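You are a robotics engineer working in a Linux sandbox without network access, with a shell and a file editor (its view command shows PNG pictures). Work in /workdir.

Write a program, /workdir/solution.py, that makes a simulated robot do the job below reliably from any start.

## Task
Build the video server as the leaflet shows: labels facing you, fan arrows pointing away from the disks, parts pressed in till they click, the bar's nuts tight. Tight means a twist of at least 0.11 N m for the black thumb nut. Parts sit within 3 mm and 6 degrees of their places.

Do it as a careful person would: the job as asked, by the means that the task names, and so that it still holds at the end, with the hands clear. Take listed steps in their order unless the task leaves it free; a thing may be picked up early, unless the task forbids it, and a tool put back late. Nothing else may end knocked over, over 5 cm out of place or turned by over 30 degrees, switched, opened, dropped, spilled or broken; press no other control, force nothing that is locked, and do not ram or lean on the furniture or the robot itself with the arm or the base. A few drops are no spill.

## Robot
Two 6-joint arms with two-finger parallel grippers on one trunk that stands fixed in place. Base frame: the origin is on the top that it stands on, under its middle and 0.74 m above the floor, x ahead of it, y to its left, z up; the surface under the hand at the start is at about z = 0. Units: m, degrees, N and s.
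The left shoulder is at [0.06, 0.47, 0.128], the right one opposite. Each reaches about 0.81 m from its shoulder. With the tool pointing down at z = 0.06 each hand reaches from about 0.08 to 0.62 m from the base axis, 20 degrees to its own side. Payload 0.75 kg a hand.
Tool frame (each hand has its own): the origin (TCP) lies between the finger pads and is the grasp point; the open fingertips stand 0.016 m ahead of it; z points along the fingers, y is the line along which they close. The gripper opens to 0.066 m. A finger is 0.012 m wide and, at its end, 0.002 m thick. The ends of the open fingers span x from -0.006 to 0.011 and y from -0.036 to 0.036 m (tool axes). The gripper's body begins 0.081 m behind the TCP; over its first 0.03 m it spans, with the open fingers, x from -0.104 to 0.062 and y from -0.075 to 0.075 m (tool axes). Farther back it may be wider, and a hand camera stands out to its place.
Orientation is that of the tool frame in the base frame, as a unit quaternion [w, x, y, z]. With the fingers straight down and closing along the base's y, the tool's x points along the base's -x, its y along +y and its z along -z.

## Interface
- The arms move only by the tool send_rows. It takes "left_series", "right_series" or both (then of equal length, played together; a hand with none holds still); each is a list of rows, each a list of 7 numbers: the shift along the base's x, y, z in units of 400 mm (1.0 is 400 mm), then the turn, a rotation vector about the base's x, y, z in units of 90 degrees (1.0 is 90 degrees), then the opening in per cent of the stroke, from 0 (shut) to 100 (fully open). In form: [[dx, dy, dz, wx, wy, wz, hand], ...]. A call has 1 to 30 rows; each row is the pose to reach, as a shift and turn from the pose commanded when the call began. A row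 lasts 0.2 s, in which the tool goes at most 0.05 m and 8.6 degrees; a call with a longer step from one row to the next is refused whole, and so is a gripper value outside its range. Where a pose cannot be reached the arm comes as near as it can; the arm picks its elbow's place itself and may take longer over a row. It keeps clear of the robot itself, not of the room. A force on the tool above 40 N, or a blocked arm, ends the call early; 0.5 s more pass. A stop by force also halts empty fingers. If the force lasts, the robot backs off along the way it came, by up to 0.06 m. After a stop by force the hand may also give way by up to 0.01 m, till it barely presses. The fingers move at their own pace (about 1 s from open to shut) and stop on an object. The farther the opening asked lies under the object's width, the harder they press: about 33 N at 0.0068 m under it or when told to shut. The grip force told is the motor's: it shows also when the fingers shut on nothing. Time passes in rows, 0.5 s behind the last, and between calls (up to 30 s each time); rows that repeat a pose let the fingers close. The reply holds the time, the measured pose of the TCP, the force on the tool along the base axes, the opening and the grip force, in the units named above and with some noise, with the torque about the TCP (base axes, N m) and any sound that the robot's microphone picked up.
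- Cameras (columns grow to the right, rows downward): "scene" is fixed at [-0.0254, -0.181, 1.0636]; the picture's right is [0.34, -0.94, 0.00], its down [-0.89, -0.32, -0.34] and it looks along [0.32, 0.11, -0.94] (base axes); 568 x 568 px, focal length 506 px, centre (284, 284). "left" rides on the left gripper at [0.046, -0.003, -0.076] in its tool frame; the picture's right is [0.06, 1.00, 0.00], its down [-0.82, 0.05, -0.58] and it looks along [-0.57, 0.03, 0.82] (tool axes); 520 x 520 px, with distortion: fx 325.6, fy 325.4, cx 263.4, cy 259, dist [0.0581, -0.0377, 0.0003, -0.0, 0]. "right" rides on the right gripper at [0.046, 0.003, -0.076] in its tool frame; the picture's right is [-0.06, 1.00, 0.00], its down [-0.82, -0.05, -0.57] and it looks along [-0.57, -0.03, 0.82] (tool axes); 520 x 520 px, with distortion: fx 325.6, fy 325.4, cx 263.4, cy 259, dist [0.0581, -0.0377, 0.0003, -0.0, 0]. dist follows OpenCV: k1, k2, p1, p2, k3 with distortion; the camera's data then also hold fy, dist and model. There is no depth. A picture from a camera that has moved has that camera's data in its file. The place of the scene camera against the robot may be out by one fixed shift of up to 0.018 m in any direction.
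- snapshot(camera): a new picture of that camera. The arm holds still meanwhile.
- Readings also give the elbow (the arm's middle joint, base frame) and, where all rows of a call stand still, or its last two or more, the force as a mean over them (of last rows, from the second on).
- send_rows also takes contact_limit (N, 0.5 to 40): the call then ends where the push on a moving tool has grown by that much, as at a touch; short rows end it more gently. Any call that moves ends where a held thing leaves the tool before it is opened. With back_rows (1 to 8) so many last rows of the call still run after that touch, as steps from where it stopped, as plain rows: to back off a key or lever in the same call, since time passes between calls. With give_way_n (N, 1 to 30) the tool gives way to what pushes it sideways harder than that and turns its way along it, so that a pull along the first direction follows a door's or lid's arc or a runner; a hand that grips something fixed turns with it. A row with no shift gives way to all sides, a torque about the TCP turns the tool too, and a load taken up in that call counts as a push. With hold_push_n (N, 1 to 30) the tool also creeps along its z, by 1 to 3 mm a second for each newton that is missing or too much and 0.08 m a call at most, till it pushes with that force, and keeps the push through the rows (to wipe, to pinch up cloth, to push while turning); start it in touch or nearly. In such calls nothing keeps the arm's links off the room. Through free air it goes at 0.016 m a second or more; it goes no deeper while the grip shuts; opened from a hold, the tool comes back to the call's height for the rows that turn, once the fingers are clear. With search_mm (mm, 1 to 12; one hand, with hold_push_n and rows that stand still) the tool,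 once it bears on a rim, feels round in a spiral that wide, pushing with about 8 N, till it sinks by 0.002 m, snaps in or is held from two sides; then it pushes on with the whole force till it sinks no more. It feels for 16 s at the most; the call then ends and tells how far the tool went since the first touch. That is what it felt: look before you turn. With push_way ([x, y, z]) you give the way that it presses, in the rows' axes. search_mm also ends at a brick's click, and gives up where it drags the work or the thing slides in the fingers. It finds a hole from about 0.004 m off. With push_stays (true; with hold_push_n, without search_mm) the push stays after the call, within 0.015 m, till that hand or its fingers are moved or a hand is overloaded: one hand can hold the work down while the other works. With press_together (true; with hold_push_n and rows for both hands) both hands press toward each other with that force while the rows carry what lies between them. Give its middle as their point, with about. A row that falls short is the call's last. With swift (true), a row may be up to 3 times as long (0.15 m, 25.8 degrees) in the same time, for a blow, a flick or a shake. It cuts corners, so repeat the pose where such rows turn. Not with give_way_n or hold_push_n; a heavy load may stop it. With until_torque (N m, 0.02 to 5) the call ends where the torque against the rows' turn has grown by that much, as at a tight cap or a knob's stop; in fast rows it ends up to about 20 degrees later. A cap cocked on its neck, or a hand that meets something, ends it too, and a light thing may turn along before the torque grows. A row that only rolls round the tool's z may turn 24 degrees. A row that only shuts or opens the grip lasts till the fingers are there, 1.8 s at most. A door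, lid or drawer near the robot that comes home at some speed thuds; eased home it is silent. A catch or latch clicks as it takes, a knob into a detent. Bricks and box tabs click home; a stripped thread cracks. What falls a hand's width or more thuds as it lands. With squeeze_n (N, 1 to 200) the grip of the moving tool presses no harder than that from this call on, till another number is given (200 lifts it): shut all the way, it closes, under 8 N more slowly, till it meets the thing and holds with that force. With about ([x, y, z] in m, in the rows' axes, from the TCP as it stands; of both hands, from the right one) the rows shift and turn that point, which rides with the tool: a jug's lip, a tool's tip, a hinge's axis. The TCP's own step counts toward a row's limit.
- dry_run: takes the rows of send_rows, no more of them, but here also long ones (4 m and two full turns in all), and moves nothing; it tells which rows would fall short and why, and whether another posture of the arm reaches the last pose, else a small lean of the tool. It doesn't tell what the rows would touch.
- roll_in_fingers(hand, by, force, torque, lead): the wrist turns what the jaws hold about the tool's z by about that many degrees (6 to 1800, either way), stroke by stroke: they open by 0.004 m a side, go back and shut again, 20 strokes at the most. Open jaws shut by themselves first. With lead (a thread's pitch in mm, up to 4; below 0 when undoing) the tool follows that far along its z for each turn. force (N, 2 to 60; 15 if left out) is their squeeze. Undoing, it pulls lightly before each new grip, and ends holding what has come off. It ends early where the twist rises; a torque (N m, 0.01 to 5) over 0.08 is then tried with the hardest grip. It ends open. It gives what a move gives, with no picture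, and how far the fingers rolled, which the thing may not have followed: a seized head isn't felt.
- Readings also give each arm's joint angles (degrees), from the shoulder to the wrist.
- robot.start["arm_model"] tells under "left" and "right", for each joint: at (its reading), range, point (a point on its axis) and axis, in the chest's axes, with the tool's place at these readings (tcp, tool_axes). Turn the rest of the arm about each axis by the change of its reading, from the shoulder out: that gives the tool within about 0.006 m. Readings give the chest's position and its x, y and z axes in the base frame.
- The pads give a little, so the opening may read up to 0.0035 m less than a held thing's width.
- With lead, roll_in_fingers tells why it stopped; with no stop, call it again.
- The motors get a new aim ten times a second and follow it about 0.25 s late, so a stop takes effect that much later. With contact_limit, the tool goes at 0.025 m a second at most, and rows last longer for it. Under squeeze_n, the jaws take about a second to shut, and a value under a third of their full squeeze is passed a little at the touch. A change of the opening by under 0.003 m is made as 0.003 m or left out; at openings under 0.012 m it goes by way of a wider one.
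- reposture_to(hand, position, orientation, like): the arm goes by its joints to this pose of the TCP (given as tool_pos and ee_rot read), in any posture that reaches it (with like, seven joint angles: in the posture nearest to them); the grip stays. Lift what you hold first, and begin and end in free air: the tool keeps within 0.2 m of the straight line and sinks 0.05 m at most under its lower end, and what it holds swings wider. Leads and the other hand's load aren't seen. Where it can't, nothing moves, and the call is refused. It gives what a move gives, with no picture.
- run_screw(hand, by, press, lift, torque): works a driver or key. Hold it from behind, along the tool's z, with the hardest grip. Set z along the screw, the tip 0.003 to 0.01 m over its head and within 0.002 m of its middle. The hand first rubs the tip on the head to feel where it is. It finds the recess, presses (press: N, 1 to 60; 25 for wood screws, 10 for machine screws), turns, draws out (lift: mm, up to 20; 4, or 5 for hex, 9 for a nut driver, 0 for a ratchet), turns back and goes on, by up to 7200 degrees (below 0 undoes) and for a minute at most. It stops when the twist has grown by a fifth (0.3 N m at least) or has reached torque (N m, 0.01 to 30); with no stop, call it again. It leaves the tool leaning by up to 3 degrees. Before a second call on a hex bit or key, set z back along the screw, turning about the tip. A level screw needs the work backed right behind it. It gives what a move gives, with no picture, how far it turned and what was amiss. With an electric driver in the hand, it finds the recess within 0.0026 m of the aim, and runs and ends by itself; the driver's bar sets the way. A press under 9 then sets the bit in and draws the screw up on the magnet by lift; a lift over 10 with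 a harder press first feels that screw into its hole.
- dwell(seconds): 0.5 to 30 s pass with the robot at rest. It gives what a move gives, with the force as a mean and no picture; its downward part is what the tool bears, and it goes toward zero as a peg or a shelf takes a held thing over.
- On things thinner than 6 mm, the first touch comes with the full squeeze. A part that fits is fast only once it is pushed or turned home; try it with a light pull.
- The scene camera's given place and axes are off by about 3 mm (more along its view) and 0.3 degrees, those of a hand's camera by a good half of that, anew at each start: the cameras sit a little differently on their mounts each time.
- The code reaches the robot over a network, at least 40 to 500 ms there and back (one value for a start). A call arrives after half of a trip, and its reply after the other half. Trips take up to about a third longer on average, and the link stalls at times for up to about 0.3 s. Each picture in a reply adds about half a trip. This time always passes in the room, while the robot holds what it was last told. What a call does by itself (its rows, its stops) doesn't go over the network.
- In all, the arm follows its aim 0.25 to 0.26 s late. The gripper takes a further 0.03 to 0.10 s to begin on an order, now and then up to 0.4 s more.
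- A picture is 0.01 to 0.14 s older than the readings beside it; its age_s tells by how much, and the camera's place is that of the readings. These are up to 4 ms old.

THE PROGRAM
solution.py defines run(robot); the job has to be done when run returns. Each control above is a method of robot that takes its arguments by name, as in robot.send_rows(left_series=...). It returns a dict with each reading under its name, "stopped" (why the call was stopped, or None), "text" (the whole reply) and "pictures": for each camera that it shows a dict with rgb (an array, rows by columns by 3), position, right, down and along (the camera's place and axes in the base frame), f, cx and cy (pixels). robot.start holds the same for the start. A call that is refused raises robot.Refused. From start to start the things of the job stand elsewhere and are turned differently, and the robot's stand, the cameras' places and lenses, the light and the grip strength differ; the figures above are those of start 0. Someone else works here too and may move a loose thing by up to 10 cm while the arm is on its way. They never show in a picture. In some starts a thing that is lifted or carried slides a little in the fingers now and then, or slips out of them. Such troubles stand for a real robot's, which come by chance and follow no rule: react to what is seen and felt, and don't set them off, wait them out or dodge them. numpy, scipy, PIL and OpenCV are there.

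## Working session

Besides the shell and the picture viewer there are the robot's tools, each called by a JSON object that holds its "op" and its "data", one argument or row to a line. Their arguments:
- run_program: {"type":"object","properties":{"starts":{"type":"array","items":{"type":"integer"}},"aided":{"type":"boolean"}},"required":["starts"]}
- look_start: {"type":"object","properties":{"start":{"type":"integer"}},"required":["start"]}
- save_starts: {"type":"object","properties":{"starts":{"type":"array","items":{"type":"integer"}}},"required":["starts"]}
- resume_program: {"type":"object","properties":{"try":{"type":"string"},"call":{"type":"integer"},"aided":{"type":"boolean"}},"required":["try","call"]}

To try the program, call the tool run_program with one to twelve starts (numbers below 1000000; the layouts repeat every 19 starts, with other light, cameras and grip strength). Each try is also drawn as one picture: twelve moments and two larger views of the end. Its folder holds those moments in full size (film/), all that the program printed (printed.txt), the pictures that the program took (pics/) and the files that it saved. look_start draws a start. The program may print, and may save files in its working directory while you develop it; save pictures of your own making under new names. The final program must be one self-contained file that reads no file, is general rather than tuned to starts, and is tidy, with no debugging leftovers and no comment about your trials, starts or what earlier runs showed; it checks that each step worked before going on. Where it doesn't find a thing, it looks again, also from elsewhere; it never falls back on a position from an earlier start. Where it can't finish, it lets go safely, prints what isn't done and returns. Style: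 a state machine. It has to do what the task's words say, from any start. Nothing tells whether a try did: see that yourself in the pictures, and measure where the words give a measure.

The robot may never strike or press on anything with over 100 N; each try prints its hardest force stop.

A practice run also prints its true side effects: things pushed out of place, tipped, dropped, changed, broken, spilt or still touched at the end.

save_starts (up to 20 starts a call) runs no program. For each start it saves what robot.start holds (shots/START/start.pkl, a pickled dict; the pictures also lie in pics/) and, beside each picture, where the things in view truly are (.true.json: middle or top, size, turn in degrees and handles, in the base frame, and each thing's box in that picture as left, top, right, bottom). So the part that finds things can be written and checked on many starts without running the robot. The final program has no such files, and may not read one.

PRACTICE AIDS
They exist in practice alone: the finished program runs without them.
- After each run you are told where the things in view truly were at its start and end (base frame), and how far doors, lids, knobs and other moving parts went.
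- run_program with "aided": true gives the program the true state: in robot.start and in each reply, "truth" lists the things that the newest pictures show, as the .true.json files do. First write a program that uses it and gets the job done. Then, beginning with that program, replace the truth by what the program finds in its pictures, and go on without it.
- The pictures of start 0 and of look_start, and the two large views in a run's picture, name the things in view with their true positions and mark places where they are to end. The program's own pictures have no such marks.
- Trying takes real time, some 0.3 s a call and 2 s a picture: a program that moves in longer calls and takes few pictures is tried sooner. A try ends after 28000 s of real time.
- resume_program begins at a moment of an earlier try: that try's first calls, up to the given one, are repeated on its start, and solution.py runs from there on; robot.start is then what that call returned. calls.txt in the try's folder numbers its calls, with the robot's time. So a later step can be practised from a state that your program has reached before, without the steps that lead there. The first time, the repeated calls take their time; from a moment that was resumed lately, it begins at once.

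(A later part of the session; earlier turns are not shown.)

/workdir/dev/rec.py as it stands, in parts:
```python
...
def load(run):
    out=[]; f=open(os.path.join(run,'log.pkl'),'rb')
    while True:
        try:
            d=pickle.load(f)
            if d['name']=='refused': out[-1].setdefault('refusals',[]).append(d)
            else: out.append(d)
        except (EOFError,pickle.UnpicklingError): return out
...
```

{"op": "run_program", "data": {
  "starts": [11409,11411,11413,11416,11417,11418]
}}

```text
start 11409: the program ran to its end; ended at 1158 s after 894 calls; force stops 0; side effects: none; picture: runs/038_start11409/film.png
truly, at the start (base frame, m): disk clamp bar middle [0.345, 0.135, 0.02], turned -90.0 degrees; heat sink middle [0.481, -0.261, 0.022], turned -73.0 degrees; red disk drive middle [0.33, 0.235, 0.046], turned -90.0 degrees; yellow disk drive middle [0.42, 0.235, 0.046], turned -90.0 degrees; green disk drive middle [0.285, 0.235, 0.046], turned -90.0 degrees; blue disk drive middle [0.375, 0.235, 0.046], turned -90.0 degrees; black thumb nut middle [0.48, 0.24, 0.014], turned -10.0 degrees; case fan middle [0.247, -0.44, 0.021], turned -105.0 degrees; black thumb nut middle [0.588, 0.238, 0.006], turned -80.0 degrees; case fan middle [0.365, -0.51, 0.013], turned 150.0 degrees; memory module middle [0.28, -0.375, 0.023], turned -90.0 degrees; memory module middle [0.322, -0.375, 0.023], turned -90.0 degrees; camera power card middle [0.367, -0.38, 0.034], turned -90.0 degrees; power module middle [0.474, -0.081, 0.021], turned -89.0 degrees; video server chassis middle [0.335, -0.067, 0.058], turned -90.0 degrees; video server kit board middle [0.355, -0.07, 0.017], turned -90.0 degrees
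truly, at the end (base frame, m): disk clamp bar middle [0.334, 0.015, 0.096], turned -90.0 degrees; heat sink middle [0.271, -0.16, 0.034], turned -89.0 degrees; red disk drive middle [0.281, 0.014, 0.055], turned -90.0 degrees; yellow disk drive middle [0.317, 0.014, 0.055], turned -90.0 degrees; green disk drive middle [0.353, 0.014, 0.055], turned -90.0 degrees; blue disk drive middle [0.389, 0.014, 0.056], turned -90.0 degrees; black thumb nut middle [0.251, 0.014, 0.105], turned 72.0 degrees; case fan middle [0.377, -0.076, 0.045], turned -90.0 degrees; push pin middle [0.271, -0.196, 0.03], turned -9.0 degrees; black thumb nut middle [0.419, 0.015, 0.105], turned -4.0 degrees; case fan middle [0.293, -0.076, 0.045], turned -90.0 degrees; memory module middle [0.347, -0.16, 0.033], turned -90.0 degrees; memory module middle [0.319, -0.16, 0.033], turned -90.0 degrees; camera power card middle [0.376, -0.16, 0.044], turned -90.0 degrees; power module middle [0.412, -0.16, 0.041], turned -90.0 degrees; yellow cloth middle [0.338, 0.397, 0.019], its own corners [[0.226, 0.412, 0.005], [0.267, 0.385, 0.001], [0.4, 0.338, 0.001], [0.393, 0.496, 0.002]], 23% lying open
The heat sink is in.
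The push pin is in.
The push pin is in.
The memory module is in.
The memory module is in.
The camera power card is in.
The power module is in.
The case fan is in.
The case fan is in.
The red disk is in.
The yellow disk is in.
The green disk is in.
The blue disk is in.
The disk clamp bar is in.
The thumb nut is in.
The thumb nut is in.

start 11411: the program ran to its end; ended at 937 s after 702 calls; force stops 0; side effects: none; picture: runs/038_start11411/film.png
truly, at the start (base frame, m): disk clamp bar middle [0.294, 0.185, 0.02], turned -90.0 degrees; heat sink middle [0.414, -0.224, 0.022], turned -90.0 degrees; red disk drive middle [0.279, 0.285, 0.046], turned -90.0 degrees; yellow disk drive middle [0.368, 0.285, 0.046], turned -90.0 degrees; green disk drive middle [0.234, 0.285, 0.046], turned -90.0 degrees; blue disk drive middle [0.324, 0.285, 0.046], turned -90.0 degrees; black thumb nut middle [0.185, 0.329, 0.014], turned -177.0 degrees; case fan middle [0.538, -0.379, 0.013], turned 40.0 degrees; push pin middle [0.517, -0.454, 0.007], turned 140.0 degrees; black thumb nut middle [0.414, 0.147, 0.014], turned 93.0 degrees; case fan middle [0.369, -0.476, 0.013], turned 8.0 degrees; memory module middle [0.272, -0.325, 0.023], turned -90.0 degrees; camera power card middle [0.317, -0.33, 0.034], turned -90.0 degrees; power module middle [0.077, -0.313, 0.013], turned 143.0 degrees; video server chassis middle [0.284, -0.017, 0.058], turned -90.0 degrees; video server kit board middle [0.304, -0.02, 0.017], turned -90.0 degrees
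truly, at the end (base frame, m): disk clamp bar middle [0.284, 0.064, 0.096], turned -90.0 degrees; heat sink middle [0.221, -0.11, 0.034], turned -89.0 degrees; red disk drive middle [0.23, 0.064, 0.055], turned -90.0 degrees; yellow disk drive middle [0.266, 0.064, 0.055], turned -90.0 degrees; green disk drive middle [0.302, 0.064, 0.055], turned -90.0 degrees; blue disk drive middle [0.338, 0.065, 0.055], turned -90.0 degrees; black thumb nut middle [0.368, 0.065, 0.105], turned -66.0 degrees; case fan middle [0.326, -0.025, 0.045], turned -90.0 degrees; black thumb nut middle [0.2, 0.064, 0.105], turned 134.0 degrees; case fan middle [0.242, -0.026, 0.045], turned -90.0 degrees; memory module middle [0.296, -0.109, 0.033], turned -90.0 degrees; memory module middle [0.268, -0.11, 0.033], turned -90.0 degrees; camera power card middle [0.327, -0.109, 0.044], turned -90.0 degrees; power module middle [0.362, -0.109, 0.04], turned -90.0 degrees; yellow cloth middle [0.287, 0.447, 0.019], its own corners [[0.176, 0.462, 0.005], [0.217, 0.435, 0.001], [0.35, 0.389, 0.001], [0.343, 0.546, 0.002]], 23% lying open; green cloth middle [0.453, 0.445, 0.018], its own corners [[0.503, 0.541, 0.001], [0.489, 0.413, 0.002], [0.508, 0.345, 0.001], [0.381, 0.504, 0.001]], 29% lying open
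The heat sink is in.
The push pin is in.
The push pin is in.
The memory module is in.
The memory module is in.
The camera power card is in.
The power module is in.
The case fan is in.
The case fan is in.
The red disk is in.
The yellow disk is in.
The green disk is in.
The blue disk is in.
The disk clamp bar is in.
The thumb nut is in.
The thumb nut is in.

start 11413: the program ran to its end; ended at 972 s after 750 calls; force stops 0; side effects: none; picture: runs/038_start11413/film.png
truly, at the start (base frame, m): disk clamp bar middle [0.295, 0.235, 0.02], turned -90.0 degrees; heat sink middle [0.397, -0.235, 0.023], turned 96.0 degrees; red disk drive middle [0.28, 0.335, 0.047], turned -90.0 degrees; yellow disk drive middle [0.37, 0.335, 0.047], turned -90.0 degrees; green disk drive middle [0.235, 0.335, 0.047], turned -90.0 degrees; blue disk drive middle [0.325, 0.335, 0.047], turned -90.0 degrees; black thumb nut middle [0.414, 0.144, 0.015], turned 75.0 degrees; case fan middle [0.23, -0.175, 0.038], turned -90.0 degrees; push pin middle [0.417, -0.062, 0.015], turned 71.0 degrees; black thumb nut middle [0.412, 0.326, 0.015], turned -41.0 degrees; case fan middle [0.384, -0.326, 0.021], turned -179.0 degrees; push pin middle [0.268, -0.345, 0.015], turned -135.0 degrees; memory module middle [0.23, -0.275, 0.023], turned -90.0 degrees; memory module middle [0.272, -0.275, 0.023], turned -90.0 degrees; camera power card middle [0.317, -0.28, 0.034], turned -90.0 degrees; power module middle [0.583, -0.281, 0.013], turned -118.0 degrees
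truly, at the end (base frame, m): disk clamp bar middle [0.284, 0.115, 0.096], turned -90.0 degrees; heat sink middle [0.22, -0.06, 0.034], turned 90.0 degrees; red disk drive middle [0.23, 0.114, 0.055], turned -90.0 degrees; yellow disk drive middle [0.266, 0.114, 0.055], turned -90.0 degrees; green disk drive middle [0.302, 0.114, 0.055], turned -90.0 degrees; blue disk drive middle [0.338, 0.114, 0.055], turned -90.0 degrees; black thumb nut middle [0.2, 0.114, 0.105], turned -105.0 degrees; case fan middle [0.326, 0.024, 0.045], turned -90.0 degrees; push pin middle [0.221, -0.096, 0.03], turned -146.0 degrees; black thumb nut middle [0.368, 0.114, 0.105], turned 48.0 degrees; case fan middle [0.242, 0.024, 0.045], turned -90.0 degrees; push pin middle [0.221, -0.024, 0.031], turned 147.0 degrees; memory module middle [0.296, -0.06, 0.033], turned -90.0 degrees; memory module middle [0.268, -0.06, 0.033], turned -90.0 degrees; camera power card middle [0.326, -0.06, 0.044], turned -90.0 degrees; power module middle [0.362, -0.06, 0.04], turned -90.0 degrees
The heat sink is in.
The push pin is in.
The push pin is in.
The memory module is in.
The memory module is in.
The camera power card is in.
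The power module is in.
The case fan is in.
The case fan is in.
The red disk is in.
The yellow disk is in.
The green disk is in.
The blue disk is in.
The disk clamp bar is in.
The thumb nut is in.
The thumb nut is in.

start 11416: the program ran to its end; ended at 1034 s after 824 calls; force stops 0; side effects: none; picture: runs/038_start11416/film.png
truly, at the start (base frame, m): disk clamp bar middle [0.295, 0.185, 0.02], turned -90.0 degrees; heat sink middle [0.435, -0.245, 0.022], turned 105.0 degrees; red disk drive middle [0.28, 0.285, 0.046], turned -90.0 degrees; yellow disk drive middle [0.37, 0.285, 0.046], turned -90.0 degrees; green disk drive middle [0.235, 0.285, 0.046], turned -90.0 degrees; blue disk drive middle [0.325, 0.285, 0.046], turned -90.0 degrees; black thumb nut middle [0.195, 0.34, 0.014], turned 123.0 degrees; case fan middle [0.385, -0.484, 0.013], turned -103.0 degrees; push pin middle [0.446, -0.089, 0.015], turned -76.0 degrees; black thumb nut middle [0.497, 0.228, 0.006], turned 162.0 degrees; case fan middle [0.32, -0.225, 0.038], turned -90.0 degrees; memory module middle [0.23, -0.325, 0.023], turned -90.0 degrees; memory module middle [0.272, -0.325, 0.023], turned -90.0 degrees; camera power card middle [0.317, -0.33, 0.034], turned -90.0 degrees; power module middle [0.538, -0.327, 0.013], turned -118.0 degrees; video server chassis middle [0.285, -0.017, 0.058], turned -90.0 degrees
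truly, at the end (base frame, m): disk clamp bar middle [0.284, 0.064, 0.096], turned -90.0 degrees; heat sink middle [0.221, -0.11, 0.034], turned 90.0 degrees; red disk drive middle [0.231, 0.064, 0.055], turned -90.0 degrees; yellow disk drive middle [0.267, 0.064, 0.055], turned -90.0 degrees; green disk drive middle [0.303, 0.064, 0.055], turned -90.0 degrees; blue disk drive middle [0.339, 0.064, 0.056], turned -90.0 degrees; black thumb nut middle [0.201, 0.064, 0.105], turned -135.0 degrees; case fan middle [0.243, -0.026, 0.045], turned -90.0 degrees; black thumb nut middle [0.369, 0.064, 0.105], turned -33.0 degrees; case fan middle [0.327, -0.026, 0.045], turned -90.0 degrees; memory module middle [0.297, -0.11, 0.033], turned -90.0 degrees; memory module middle [0.269, -0.11, 0.033], turned -90.0 degrees; camera power card middle [0.327, -0.11, 0.044], turned -90.0 degrees; power module middle [0.362, -0.11, 0.04], turned -90.0 degrees; yellow cloth middle [0.288, 0.447, 0.019], its own corners [[0.176, 0.462, 0.005], [0.217, 0.435, 0.001], [0.35, 0.388, 0.001], [0.343, 0.546, 0.002]], 23% lying open; green cloth middle [0.453, 0.445, 0.018], its own corners [[0.503, 0.54, 0.001], [0.489, 0.413, 0.002], [0.507, 0.343, 0.001], [0.382, 0.504, 0.001]], 30% lying open
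The heat sink is in.
The push pin is in.
The push pin is in.
The memory module is in.
The memory module is in.
The camera power card is in.
The power module is in.
The case fan is in.
The case fan is in.
Trouble in insert: the red disk does not go in
The red disk is in.
The yellow disk is in.
The green disk is in.
The blue disk is in.
The disk clamp bar is in.
The thumb nut is in.
The thumb nut is in.

start 11417: the program ran to its end; ended at 1087 s after 735 calls; force stops 0; side effects: none; picture: runs/038_start11417/film.png
truly, at the start (base frame, m): disk clamp bar middle [0.295, 0.235, 0.02], turned -90.0 degrees; heat sink middle [0.414, -0.175, 0.022], turned -90.0 degrees; red disk drive middle [0.28, 0.335, 0.046], turned -90.0 degrees; yellow disk drive middle [0.369, 0.335, 0.046], turned -90.0 degrees; green disk drive middle [0.235, 0.335, 0.046], turned -90.0 degrees; blue disk drive middle [0.325, 0.335, 0.046], turned -90.0 degrees; black thumb nut middle [0.413, 0.196, 0.014], turned 43.0 degrees; case fan middle [0.23, -0.175, 0.038], turned -90.0 degrees; black thumb nut middle [0.567, 0.276, 0.006], turned 58.0 degrees; case fan middle [0.509, -0.384, 0.013], turned -82.0 degrees; push pin middle [0.334, -0.395, 0.007], turned -108.0 degrees; memory module middle [0.23, -0.275, 0.023], turned -90.0 degrees; memory module middle [0.272, -0.275, 0.023], turned -90.0 degrees; camera power card middle [0.317, -0.28, 0.034], turned -90.0 degrees; power module middle [0.523, -0.244, 0.013], turned 51.0 degrees; video server chassis middle [0.285, 0.033, 0.058], turned -90.0 degrees
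truly, at the end (base frame, m): disk clamp bar middle [0.284, 0.115, 0.096], turned -90.0 degrees; heat sink middle [0.221, -0.06, 0.034], turned -90.0 degrees; red disk drive middle [0.231, 0.114, 0.055], turned -90.0 degrees; yellow disk drive middle [0.267, 0.114, 0.055], turned -90.0 degrees; green disk drive middle [0.303, 0.114, 0.055], turned -90.0 degrees; blue disk drive middle [0.339, 0.114, 0.055], turned -90.0 degrees; black thumb nut middle [0.201, 0.114, 0.105], turned 28.0 degrees; case fan middle [0.327, 0.024, 0.045], turned -90.0 degrees; push pin middle [0.221, -0.024, 0.031], turned 127.0 degrees; black thumb nut middle [0.369, 0.114, 0.105], turned -142.0 degrees; case fan middle [0.243, 0.024, 0.045], turned -90.0 degrees; memory module middle [0.297, -0.06, 0.033], turned -90.0 degrees; memory module middle [0.269, -0.06, 0.033], turned -90.0 degrees; camera power card middle [0.327, -0.06, 0.044], turned -90.0 degrees; power module middle [0.362, -0.059, 0.04], turned -90.0 degrees; yellow cloth middle [0.287, 0.497, 0.019], its own corners [[0.176, 0.512, 0.005], [0.217, 0.485, 0.001], [0.35, 0.439, 0.001], [0.343, 0.596, 0.002]], 23% lying open
The heat sink is in.
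The push pin is in.
The push pin is in.
The memory module is in.
The memory module is in.
The camera power card is in.
The power module is in.
The case fan is in.
The case fan is in.
The red disk is in.
The yellow disk is in.
The green disk is in.
The blue disk is in.
The disk clamp bar is in.
The thumb nut is in.
The thumb nut is in.

start 11418: the program ran to its end; ended at 1062 s after 832 calls; force stops 0; side effects: none; picture: runs/038_start11418/film.png
truly, at the start (base frame, m): disk clamp bar middle [0.295, 0.185, 0.02], turned -90.0 degrees; heat sink middle [0.415, -0.225, 0.022], turned -90.0 degrees; red disk drive middle [0.28, 0.285, 0.046], turned -90.0 degrees; yellow disk drive middle [0.37, 0.285, 0.046], turned -90.0 degrees; green disk drive middle [0.235, 0.285, 0.046], turned -90.0 degrees; blue disk drive middle [0.325, 0.285, 0.046], turned -90.0 degrees; black thumb nut middle [0.174, 0.312, 0.014], turned 133.0 degrees; case fan middle [0.344, -0.424, 0.017], turned -90.0 degrees; black thumb nut middle [0.424, 0.152, 0.014], turned -179.0 degrees; case fan middle [0.446, -0.125, 0.021], turned -179.0 degrees; push pin middle [0.459, -0.43, 0.007], turned -104.0 degrees; memory module middle [0.23, -0.325, 0.023], turned -90.0 degrees; memory module middle [0.272, -0.325, 0.023], turned -90.0 degrees; camera power card middle [0.317, -0.33, 0.034], turned -90.0 degrees; power module middle [0.502, -0.344, 0.013], turned 119.0 degrees; video server chassis middle [0.285, -0.017, 0.058], turned -90.0 degrees
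truly, at the end (base frame, m): disk clamp bar middle [0.284, 0.064, 0.096], turned -90.0 degrees; heat sink middle [0.221, -0.11, 0.034], turned -90.0 degrees; red disk drive middle [0.231, 0.064, 0.055], turned -90.0 degrees; yellow disk drive middle [0.267, 0.064, 0.055], turned -90.0 degrees; green disk drive middle [0.303, 0.064, 0.055], turned -90.0 degrees; blue disk drive middle [0.339, 0.064, 0.055], turned -90.0 degrees; black thumb nut middle [0.369, 0.064, 0.105], turned -100.0 degrees; case fan middle [0.243, -0.026, 0.045], turned -90.0 degrees; push pin middle [0.221, -0.074, 0.03], turned 130.0 degrees; black thumb nut middle [0.201, 0.064, 0.105], turned -148.0 degrees; case fan middle [0.327, -0.026, 0.045], turned -90.0 degrees; push pin middle [0.221, -0.146, 0.031], turned 96.0 degrees; memory module middle [0.297, -0.11, 0.033], turned -90.0 degrees; memory module middle [0.269, -0.11, 0.033], turned -90.0 degrees; camera power card middle [0.327, -0.11, 0.044], turned -90.0 degrees; power module middle [0.362, -0.11, 0.04], turned -90.0 degrees
The heat sink is in.
Trouble in grasp: the arm was stopped: fell short
The push pin is in.
The push pin is in.
The memory module is in.
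The memory module is in.
The camera power card is in.
The power module is in.
The case fan is in.
The case fan is in.
The red disk is in.
The yellow disk is in.
The green disk is in.
The blue disk is in.
The disk clamp bar is in.
The thumb nut is in.
The thumb nut is in.
```

```bash
cd /workdir; cat /tmp/ori.py; python /tmp/ori.py 038; ls runs/038_start11409; for s in 11409 11411 11413 11416 11417 11418; do echo == $s; grep -n -i -E "slip|thud|crack|left the tool|torque" runs/038_start$s/calls.txt | tail -12 | cut -c1-260; done
```

```text
"""Late hand pictures that show the whole mainboard side: the one after the second fan, per run."""
import sys,glob,json,cv2,numpy as np,os
ims=[]
for d in [d for r in sys.argv[1:] for d in sorted(glob.glob(f'/workdir/runs/{r}*')) if 'start' in d]:
    im=cv2.imread(sorted(glob.glob(d+'/film/*'))[-1]); hsv=cv2.cvtColor(im,cv2.COLOR_BGR2HSV)
    m=cv2.inRange(hsv,(7,150,90),(15,255,255)); m=cv2.morphologyEx(m,cv2.MORPH_OPEN,np.ones((2,2)))
    g=cv2.blur(m.astype(np.float32),(25,25)); y,x=np.unravel_index(g.argmax(),g.shape)
    c=cv2.resize(cv2.getRectSubPix(im,(150,150),(float(x),float(y+25))),(390,390),interpolation=cv2.INTER_CUBIC)
    c=(255*(c/255.)**0.7).astype(np.uint8); cv2.putText(c,d[14:],(2,14),0,.5,(255,0,255)); ims.append(c)
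cols=4
while len(ims)%cols: ims.append(np.zeros_like(ims[0]))
cv2.imwrite('/workdir/v/a.png',np.vstack([np.hstack(ims[i:i+cols]) for i in range(0,len(ims),cols)]))
calls.txt
film
film.png
pics
printed.txt
solution.py
== 11409
== 11411
== 11413
== 11416
== 11417
== 11418
```

View /workdir/runs/038_start11409/film.png

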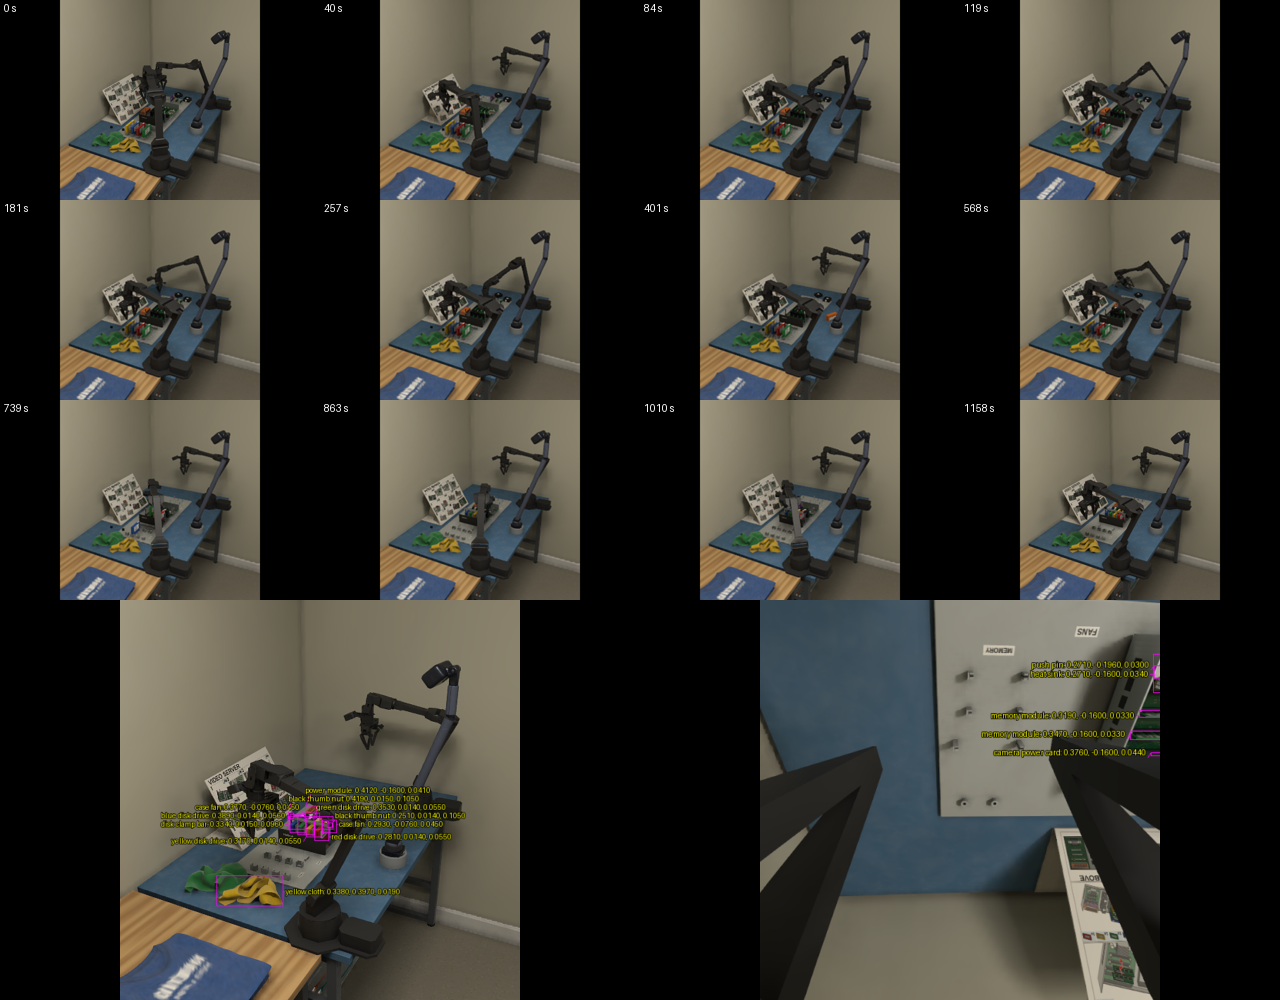

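View /workdir/v/a.png

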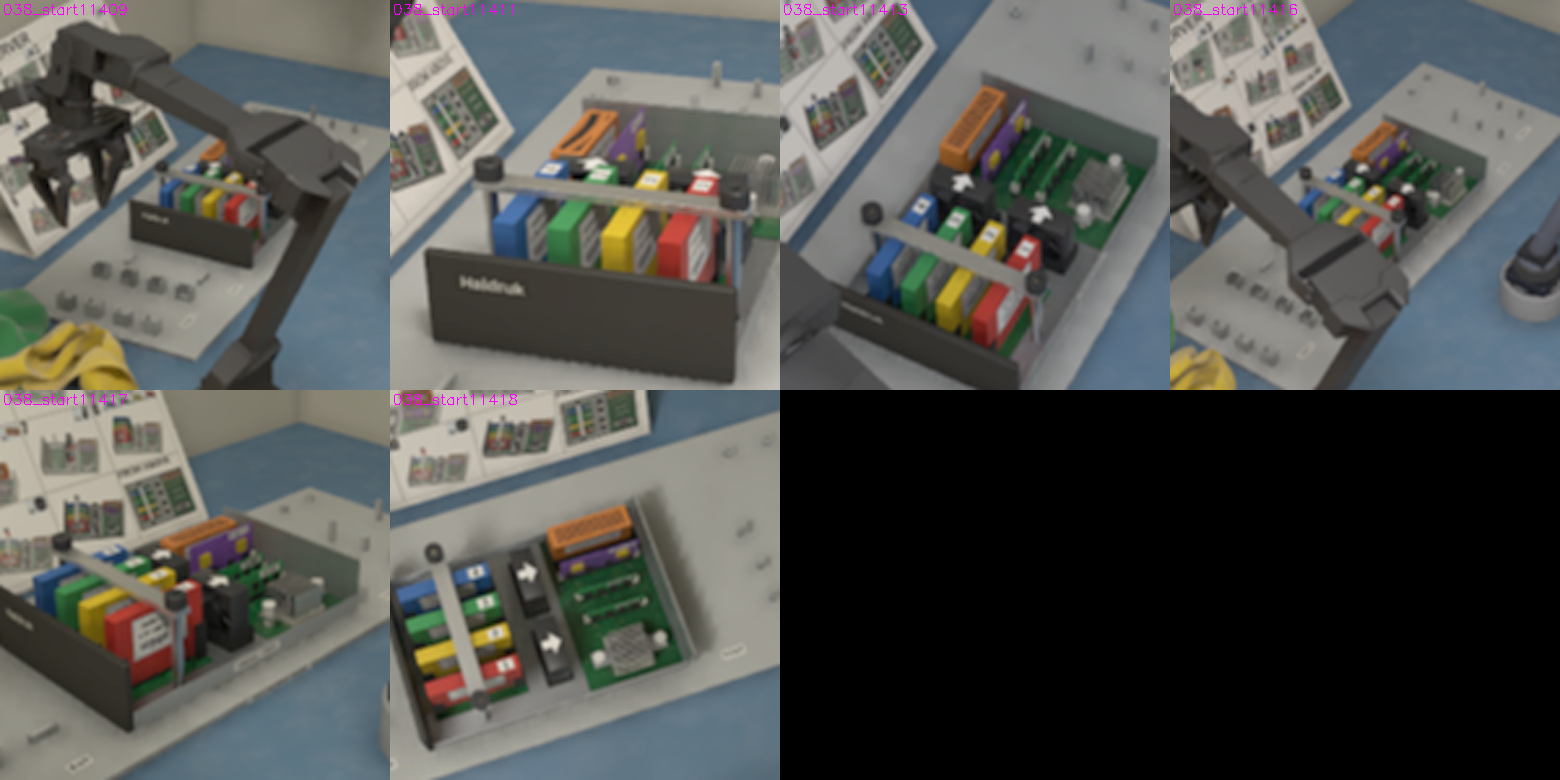

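```bash
cd /workdir; head -5 runs/038_start11409/calls.txt; for s in 11409 11411 11413 11416 11417 11418; do echo == $s; awk '{print $2,$3,$4}' runs/038_start$s/calls.txt | grep -o -E "send_rows|snapshot|roll_in_fingers|reposture_to|dry_run|dwell" | sort | uniq -c | tr '\n' ' '; echo; tail -4 runs/038_start$s/calls.txt | cut -c1-200; ls runs/038_start$s/pics | grep png | tail -2; done; grep -n "def tighten" -A48 src/k_job.py
```

```text
1 0.8 s reposture_to
2 3.4 s send_rows
3 4.2 s reposture_to
4 6.2 s send_rows
5 6.2 s snapshot
== 11409
    453 reposture_to     336 send_rows     105 snapshot 
891 1152.8 s send_rows
892 1154.0 s send_rows
893 1154.0 s snapshot
894 1158.0 s send_rows
940_left.png
950_left.png
== 11411
    321 reposture_to     288 send_rows      93 snapshot 
699 931.9 s send_rows
700 933.1 s send_rows
701 933.1 s snapshot
702 936.6 s send_rows
744_left.png
755_left.png
== 11413
    364 reposture_to     292 send_rows      94 snapshot 
747 967.3 s send_rows
748 968.6 s send_rows
749 968.7 s snapshot
750 972.0 s send_rows
793_left.png
803_left.png
== 11416
    427 reposture_to     301 send_rows      96 snapshot 
821 1029.7 s send_rows
822 1030.9 s send_rows
823 1030.9 s snapshot
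824 1034.5 s send_rows
868_left.png
878_left.png
== 11417
    338 reposture_to     299 send_rows      98 snapshot 
732 1081.8 s send_rows
733 1083.2 s send_rows
734 1083.4 s snapshot
735 1086.9 s send_rows
781_left.png
791_left.png
== 11418
    413 reposture_to     316 send_rows     102 snapshot 
828 1056.9 s send_rows
829 1058.1 s send_rows
830 1058.2 s snapshot
831 1061.7 s send_rows
876_left.png
886_left.png
```

```bash
cd /workdir; cat > /tmp/pins.py <<'E'
import glob,json,cv2,numpy as np
S={11409:(.271,-.16),11411:(.221,-.11),11413:(.22,-.06),11416:(.221,-.11),11417:(.221,-.06),11418:(.221,-.11)}
ims=[]
for s,(x,y) in S.items():
    d=f'runs/038_start{s}/pics'; best=[]
    for j in sorted(glob.glob(d+'/*.json')):
        if 'scene' in j or 'true' in j: continue
        c=json.load(open(j)); p=np.array([x,y,.035])-np.array(c['position'])
        z=p@np.array(c['along'])
        if z<.05 or z>.33: continue
        f=c.get('f',c.get('fx')); u=c['cx']+f*p@np.array(c['right'])/z; v=c['cy']+f*p@np.array(c['down'])/z
        if 90<u<430 and 70<v<290: best.append((j,u,v,z))
    for j,u,v,z in best[-2:]:
        im=cv2.imread(j[:-5]+'.png'); w=int(325*.15/z)
        c=cv2.resize(cv2.getRectSubPix(im,(w,w),(float(u),float(v))),(380,380),interpolation=cv2.INTER_CUBIC)
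        c=(255*(c/255.)**0.75).astype(np.uint8); cv2.putText(c,f'{s} {j.split("/")[-1][:-5]}',(2,14),0,.5,(255,0,255)); ims.append(c)
while len(ims)%4: ims.append(np.zeros_like(ims[0]))
cv2.imwrite('v/b.png',np.vstack([np.hstack(ims[i:i+4]) for i in range(0,len(ims),4)]))
E
python /tmp/pins.py; grep -n -i "until_torque" solution.py; n=$(grep -n "until_torque" solution.py | tail -1 | cut -d: -f1); sed -n "$((n-35)),$((n+40))p" solution.py; grep -n -E "open\(|pickle|truth|imwrite|np\.save|np\.load" solution.py; cmp solution.py runs/038_start11418/solution.py && echo same_as_tried
```

```text
1202:        self.read(self.robot.send_rows(**{self.side + "_series": rows}, until_torque=torque))
        side = np.where(np.abs(give) > 0.3, np.sign(give), self.lag.side)
        shares = [*np.linspace(0, 1, 3 + int(force / 5)), 1, 1]
        self.play([self.lag.aim(self.q, side) + share * give for share in shares])

    def turning_rows(self, axis, angles):
        return [[0.0, 0.0, 0.0, *(axis * angle / 90).tolist(), 100 * self.opening / STROKE] for angle in angles]

    def push(self, force, seconds=0.6, rock=0, **options):
        """Lets the robot press straight down, while the hand stands still or rocks to and fro
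        by some degrees. Returns why it stopped, if it did."""
        rows = self.turning_rows(self.reading[:3, 1], rock * np.sin(np.linspace(0, 2 * np.pi, round(seconds / 0.2))))
        way = (self.reading @ inv(self.pose))[:3, :3] @ -Z
        self.read(self.robot.send_rows(**{self.side + "_series": rows}, hold_push_n=force,
                                       push_way=way.tolist(), **options))
        self.aim = None
        return self.reply["stopped"] or ""

    def relax(self, force=0):
        """Takes all force off what the hand touches, or all but this much downward."""
        aim = self.lag.aim(self.q) + self.lag.give(self.q, -force)
        if self.aim is None:
            self.sync(aim)
        else:
            self.play(np.linspace(self.aim, aim, 3)[1:])

    def grip(self, opening):
        self.opening = min(opening, STROKE)
        return self.play([self.lag.aim(self.q) if self.aim is None else self.aim])

    def roll(self, angle, torque, pace=23.9):
        """Turns the hand about its own axis until the torque is met. Returns whether it was."""
        if self.aim is None:
            self.relax()
        turns = [*np.linspace(0, angle, 1 + int(np.ceil(abs(angle) / pace))), angle]
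        rows = self.turning_rows(self.chain.tool(self.aim)[:3, 2], turns)
        self.read(self.robot.send_rows(**{self.side + "_series": rows}, until_torque=torque))
        self.aim = self.aim + np.eye(6)[5] * self.chain.sign * angle
        if self.reply["stopped"] or "short" in self.reply["text"]:
            self.aim = None
        return "torque" in (self.reply["stopped"] or "")

    # The load

    def take(self, part, grip):
        """Notes a part as held. The pads centre and align it; the rest is as the hand came down."""
        miss = inv(part.pose @ grip) @ self.pose
        part.in_hand = inv(grip @ shift(miss[0, 3], 0, miss[2, 3]) @ ry(turn_of(miss)[1]))
        part.carrier, self.load, self.lag.weight, self.held_width = None, part, part.kind.weight, self.width
        self.slipped, self.misses = False, 0

    def let_go(self):
        self.load.in_hand, self.load, self.lag.weight = None, None, 0.0

    def dropped(self):
        return self.load and (self.slipped or self.width < min(self.held_width - 1.5, 0.6 * self.held_width))

    def find_load(self, view):
        """Fits the load to a view, as it was taken and as it may have slid. A small one lies in the
        fingers' shadow, so a slide is believed only if it is plain to see."""
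        part, pad, axes = self.load, self.pose @ shift(*TIP - 6 * Z), np.kron(np.eye(2), self.pose[:3, :3])
        slides = Slides(view, part, pad)

        def fitted(pose, handicap):
            part.pose = pose
            fit = align([view], [part], pad[:3, 3], axes @ spread(0.8, 0.4, 0.8, 1, 1.5, 1) @ axes.T)
            return slides.score() - handicap, fit.share, part.pose

        taken = fitted(self.pose @ part.in_hand, -0.3 * part.kind.small)
        guesses = [(pose, handicap) for swivel, handicap in ((0.5, 0.08), (12, 0.16))
                   for pose in slides.likely_poses(swivel)]
        _, part.share, part.pose = max([taken, *(fitted(*guess) for guess in guesses)], key=lambda result: result[0])
        if len(part.likely_poses()) > 1:
            read_marks(part, view)
        part.in_hand = inv(self.pose) @ part.pose

    # Finding a way
same_as_tried
```

View /workdir/v/b.png

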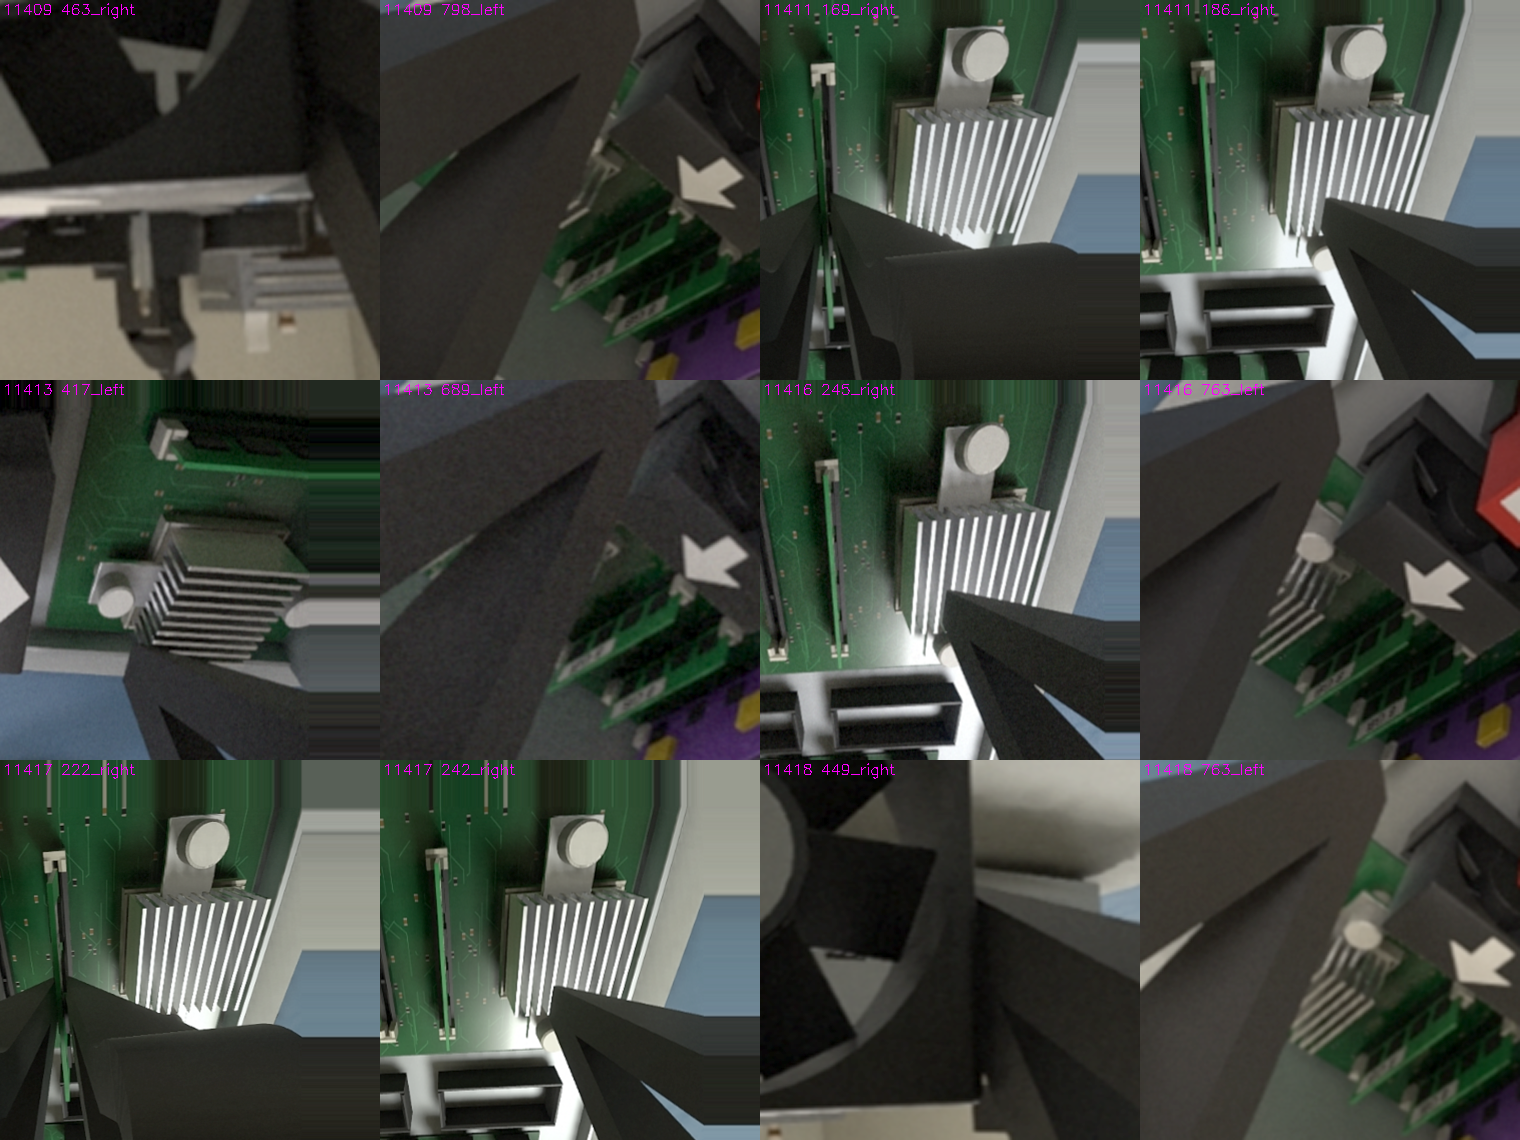

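```bash
cd /workdir; cat > /tmp/pins2.py <<'E'
import glob,json,cv2,numpy as np
d='runs/038_start11409/pics'; best=[]
for j in sorted(glob.glob(d+'/*.json')):
    if 'scene' in j or 'true' in j: continue
    c=json.load(open(j)); p=np.array([.271,-.124,.035])-np.array(c['position']); z=p@np.array(c['along'])
    if z<.05 or z>.3: continue
    f=c.get('f',c.get('fx')); u=c['cx']+f*p@np.array(c['right'])/z; v=c['cy']+f*p@np.array(c['down'])/z
    if 30<u<490 and 30<v<440: best.append((j,u,v,z))
ims=[]
for j,u,v,z in best[-20:]:
    im=cv2.imread(j[:-5]+'.png'); w=int(325*.09/z)
    c=cv2.resize(cv2.getRectSubPix(im,(w,w),(float(u),float(v))),(260,260),interpolation=cv2.INTER_CUBIC)
    c=(255*(c/255.)**0.75).astype(np.uint8); cv2.putText(c,j.split("/")[-1][:-5],(2,14),0,.5,(255,0,255)); ims.append(c)
while len(ims)%5: ims.append(np.zeros_like(ims[0]))
cv2.imwrite('v/b.png',np.vstack([np.hstack(ims[i:i+5]) for i in range(0,len(ims),5)]))
E
python /tmp/pins2.py; grep -n "\.roll(" -B22 -A22 solution.py | sed -n 1,90p; grep -n "NUT_T\|TIGHT" solution.py; for s in 11405 11406 11407 11410; do echo $s; grep -v " is in" runs/037_start$s/printed.txt; done
```

```text
90-
91-def spread(*sigmas):
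92-    return np.diag(np.square(np.array(sigmas, float)))
93-
94-
95-# ----------------------------------------------------------------------------
96-# Shapes made of convex solids
97-# ----------------------------------------------------------------------------
98-
99-class Solid:
100-    """A convex solid between two matching polygons."""
101-
102-    def __init__(self, low, high, colour, smooth=False):
103-        n = len(low)
104-        self.corners = np.vstack([low, high]).astype(float)
105-        self.colour = np.array(colour, float)
106-        faces = [(i, (i + 1) % n, n + (i + 1) % n, n + i) for i in range(n)]
107-        faces += [range(n), range(n, 2 * n)]
108-        middle = self.corners.mean(0)
109-        planes = []
110-        for face in faces:
111-            points = self.corners[list(face)]
112:            normal = unit(np.cross(points, np.roll(points, -1, 0)).sum(0))
113-            normal *= np.sign(normal @ (points.mean(0) - middle))
114-            planes.append(np.r_[normal, normal @ points.mean(0)])
115-        self.planes = np.array(planes)
116-        self.edges = []
117-        for i in range(n):
118-            j = (i + 1) % n
119-            self.edges += [(i, j, i, n, False), (n + i, n + j, i, n + 1, False),
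120-                           (j, n + j, i, j, smooth)]
121-
122-    def outward(self):
123-        """Where a thin solid faces, away from the origin."""
124-        return np.eye(3)[np.ptp(self.corners, axis=0).argmin()] * np.sign(self.corners.mean(0))
125-
126-
127-def prism(outline, span, colour, axis=2, smooth=False):
128-    """An outline in the two other axes, drawn out along the given axis."""
129-    low, high = (np.insert(np.array(outline, float), axis, end, 1) for end in span)
130-    return Solid(low, high, colour, smooth)
131-
132-
133-def box(xs, ys, zs, colour):
134-    outline = [(xs[0], ys[0]), (xs[1], ys[0]), (xs[1], ys[1]), (xs[0], ys[1])]
--
2456-        arm.clicked = False
2457-        if not (self.probe_rim if entry - end > 8 else self.feel_rim)(entry, end):
2458-            raise Trouble(f"the {part.kind.name} does not go in")
2459-        return self.screw if part.kind is THUMB_NUT else self.press if force else self.release
2460-
2461-    def press(self):
2462-        """Presses on the part, harder and harder until it clicks. In the end it is rocked, as it may be wedged."""
2463-        arm, force = self.arm, self.part.kind.fitting.force
2464-        if not arm.clicked:
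2465-            arm.press(min(force, 26))
2466-        if not arm.clicked:
2467-            arm.push(min(force + 6, 30), 1.0)
2468-        for rock in (0, 2, 4):
2469-            if not arm.clicked and self.height() > 0.4 * self.part.kind.fitting.end - 1:
2470-                arm.push(30, 2.4, rock)
2471-        return self.release
2472-
2473-    def screw(self):
2474-        """One stroke on the nut. It is tight once three strokes in a row meet the torque."""
2475-        arm, part, before = self.arm, self.part, self.arm.twist
2476-        if arm.load:
2477-            self.unwound, self.strokes, self.firm = arm.pose @ rz(-before), 0, 0
2478:        met = arm.roll(WIND - before, *((0.2, 8) if self.firm else (0.16, 23.9)))
2479-        self.firm = self.firm + 1 if met and arm.twist - before < 30 else int(met)
2480-        self.strokes += 1
2481-        if arm.load:
2482-            arm.let_go()
2483-            part.pose, part.carrier = self.world.chassis.pose @ self.steps[0][1], self.world.chassis
2484-        if self.firm == 3:
2485-            return self.release
2486-        if self.strokes == 16:
2487-            raise Trouble("the nut does not get tight")
2488-        arm.grip(30)
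2489-        arm.slide(shift(z=8) @ arm.pose, free=False)
2490:        arm.roll(self.nut_grip()[1] - arm.twist, 5)
2491-        return self.regrip
2492-
2493-    def return_to_nut(self):
2494-        """A nut that is on its stud is never lifted again."""
2495-        arm, self.strokes, self.firm = self.use(self.transfer.arm), 0, 0
2496-        arm.travel(arm.over(self.nut_grip()[0], 20))
2497-        arm.grip(30)
2498-        return self.regrip
2499-
820:BARE, TIGHT, ROOMY, NEAR, TRAVEL = range(5)
1251:        free &= base_clearance(self.chain, q, self.width if self.load else STROKE) > (8 if ease > TIGHT else -4)
1252:        free &= self.wall_gap(q) > (14 if ease > TIGHT else 0)
1286:            for ease, speed, toll in ((TRAVEL, 220, 1), (NEAR, 90, 6), (TIGHT, 45, 20), (None, 0, np.inf)):
1299:        return q[sum(self.clear(q, relief, ease) for ease in (TRAVEL, NEAR, TIGHT)).argmax()]
2053:    FITS = ((8.0, ROOMY, 0.0), (8.0, TIGHT, 1.5), (4.5, TIGHT, 5.0), (4.5, BARE, 14.0))
11405
11406
Trouble in carry: the arm was stopped: stopped in row 7 (right hand): the held thing left the tool; the commanded pose is now the measured one
Trouble in carry: the arm was stopped: stopped in row 5 (left hand): the held thing left the tool; the commanded pose is now the measured one
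11407
11410
```

View /workdir/v/b.png

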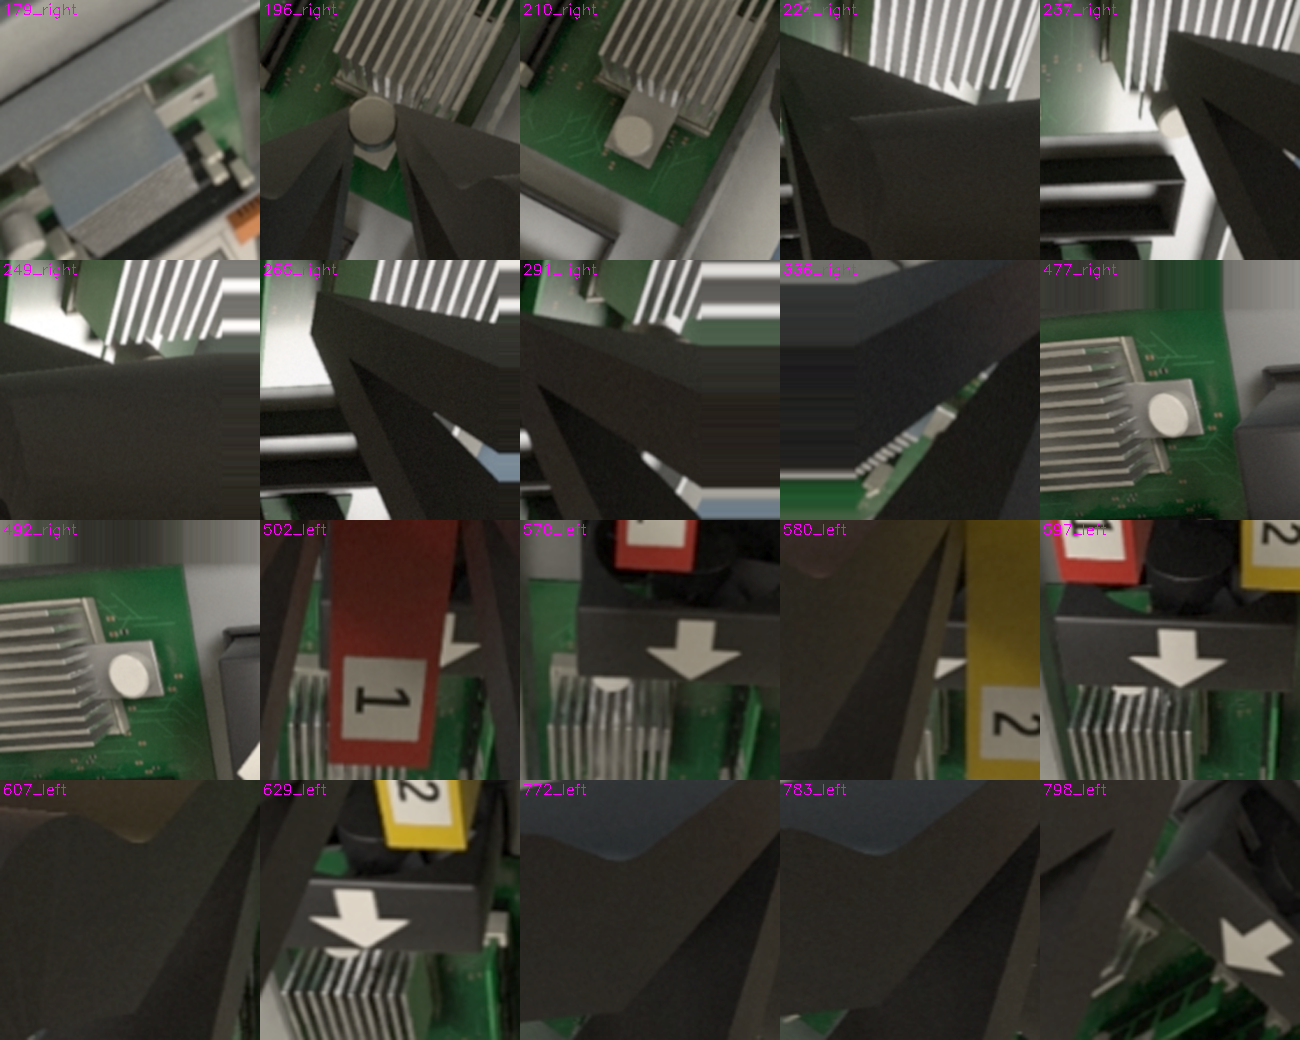

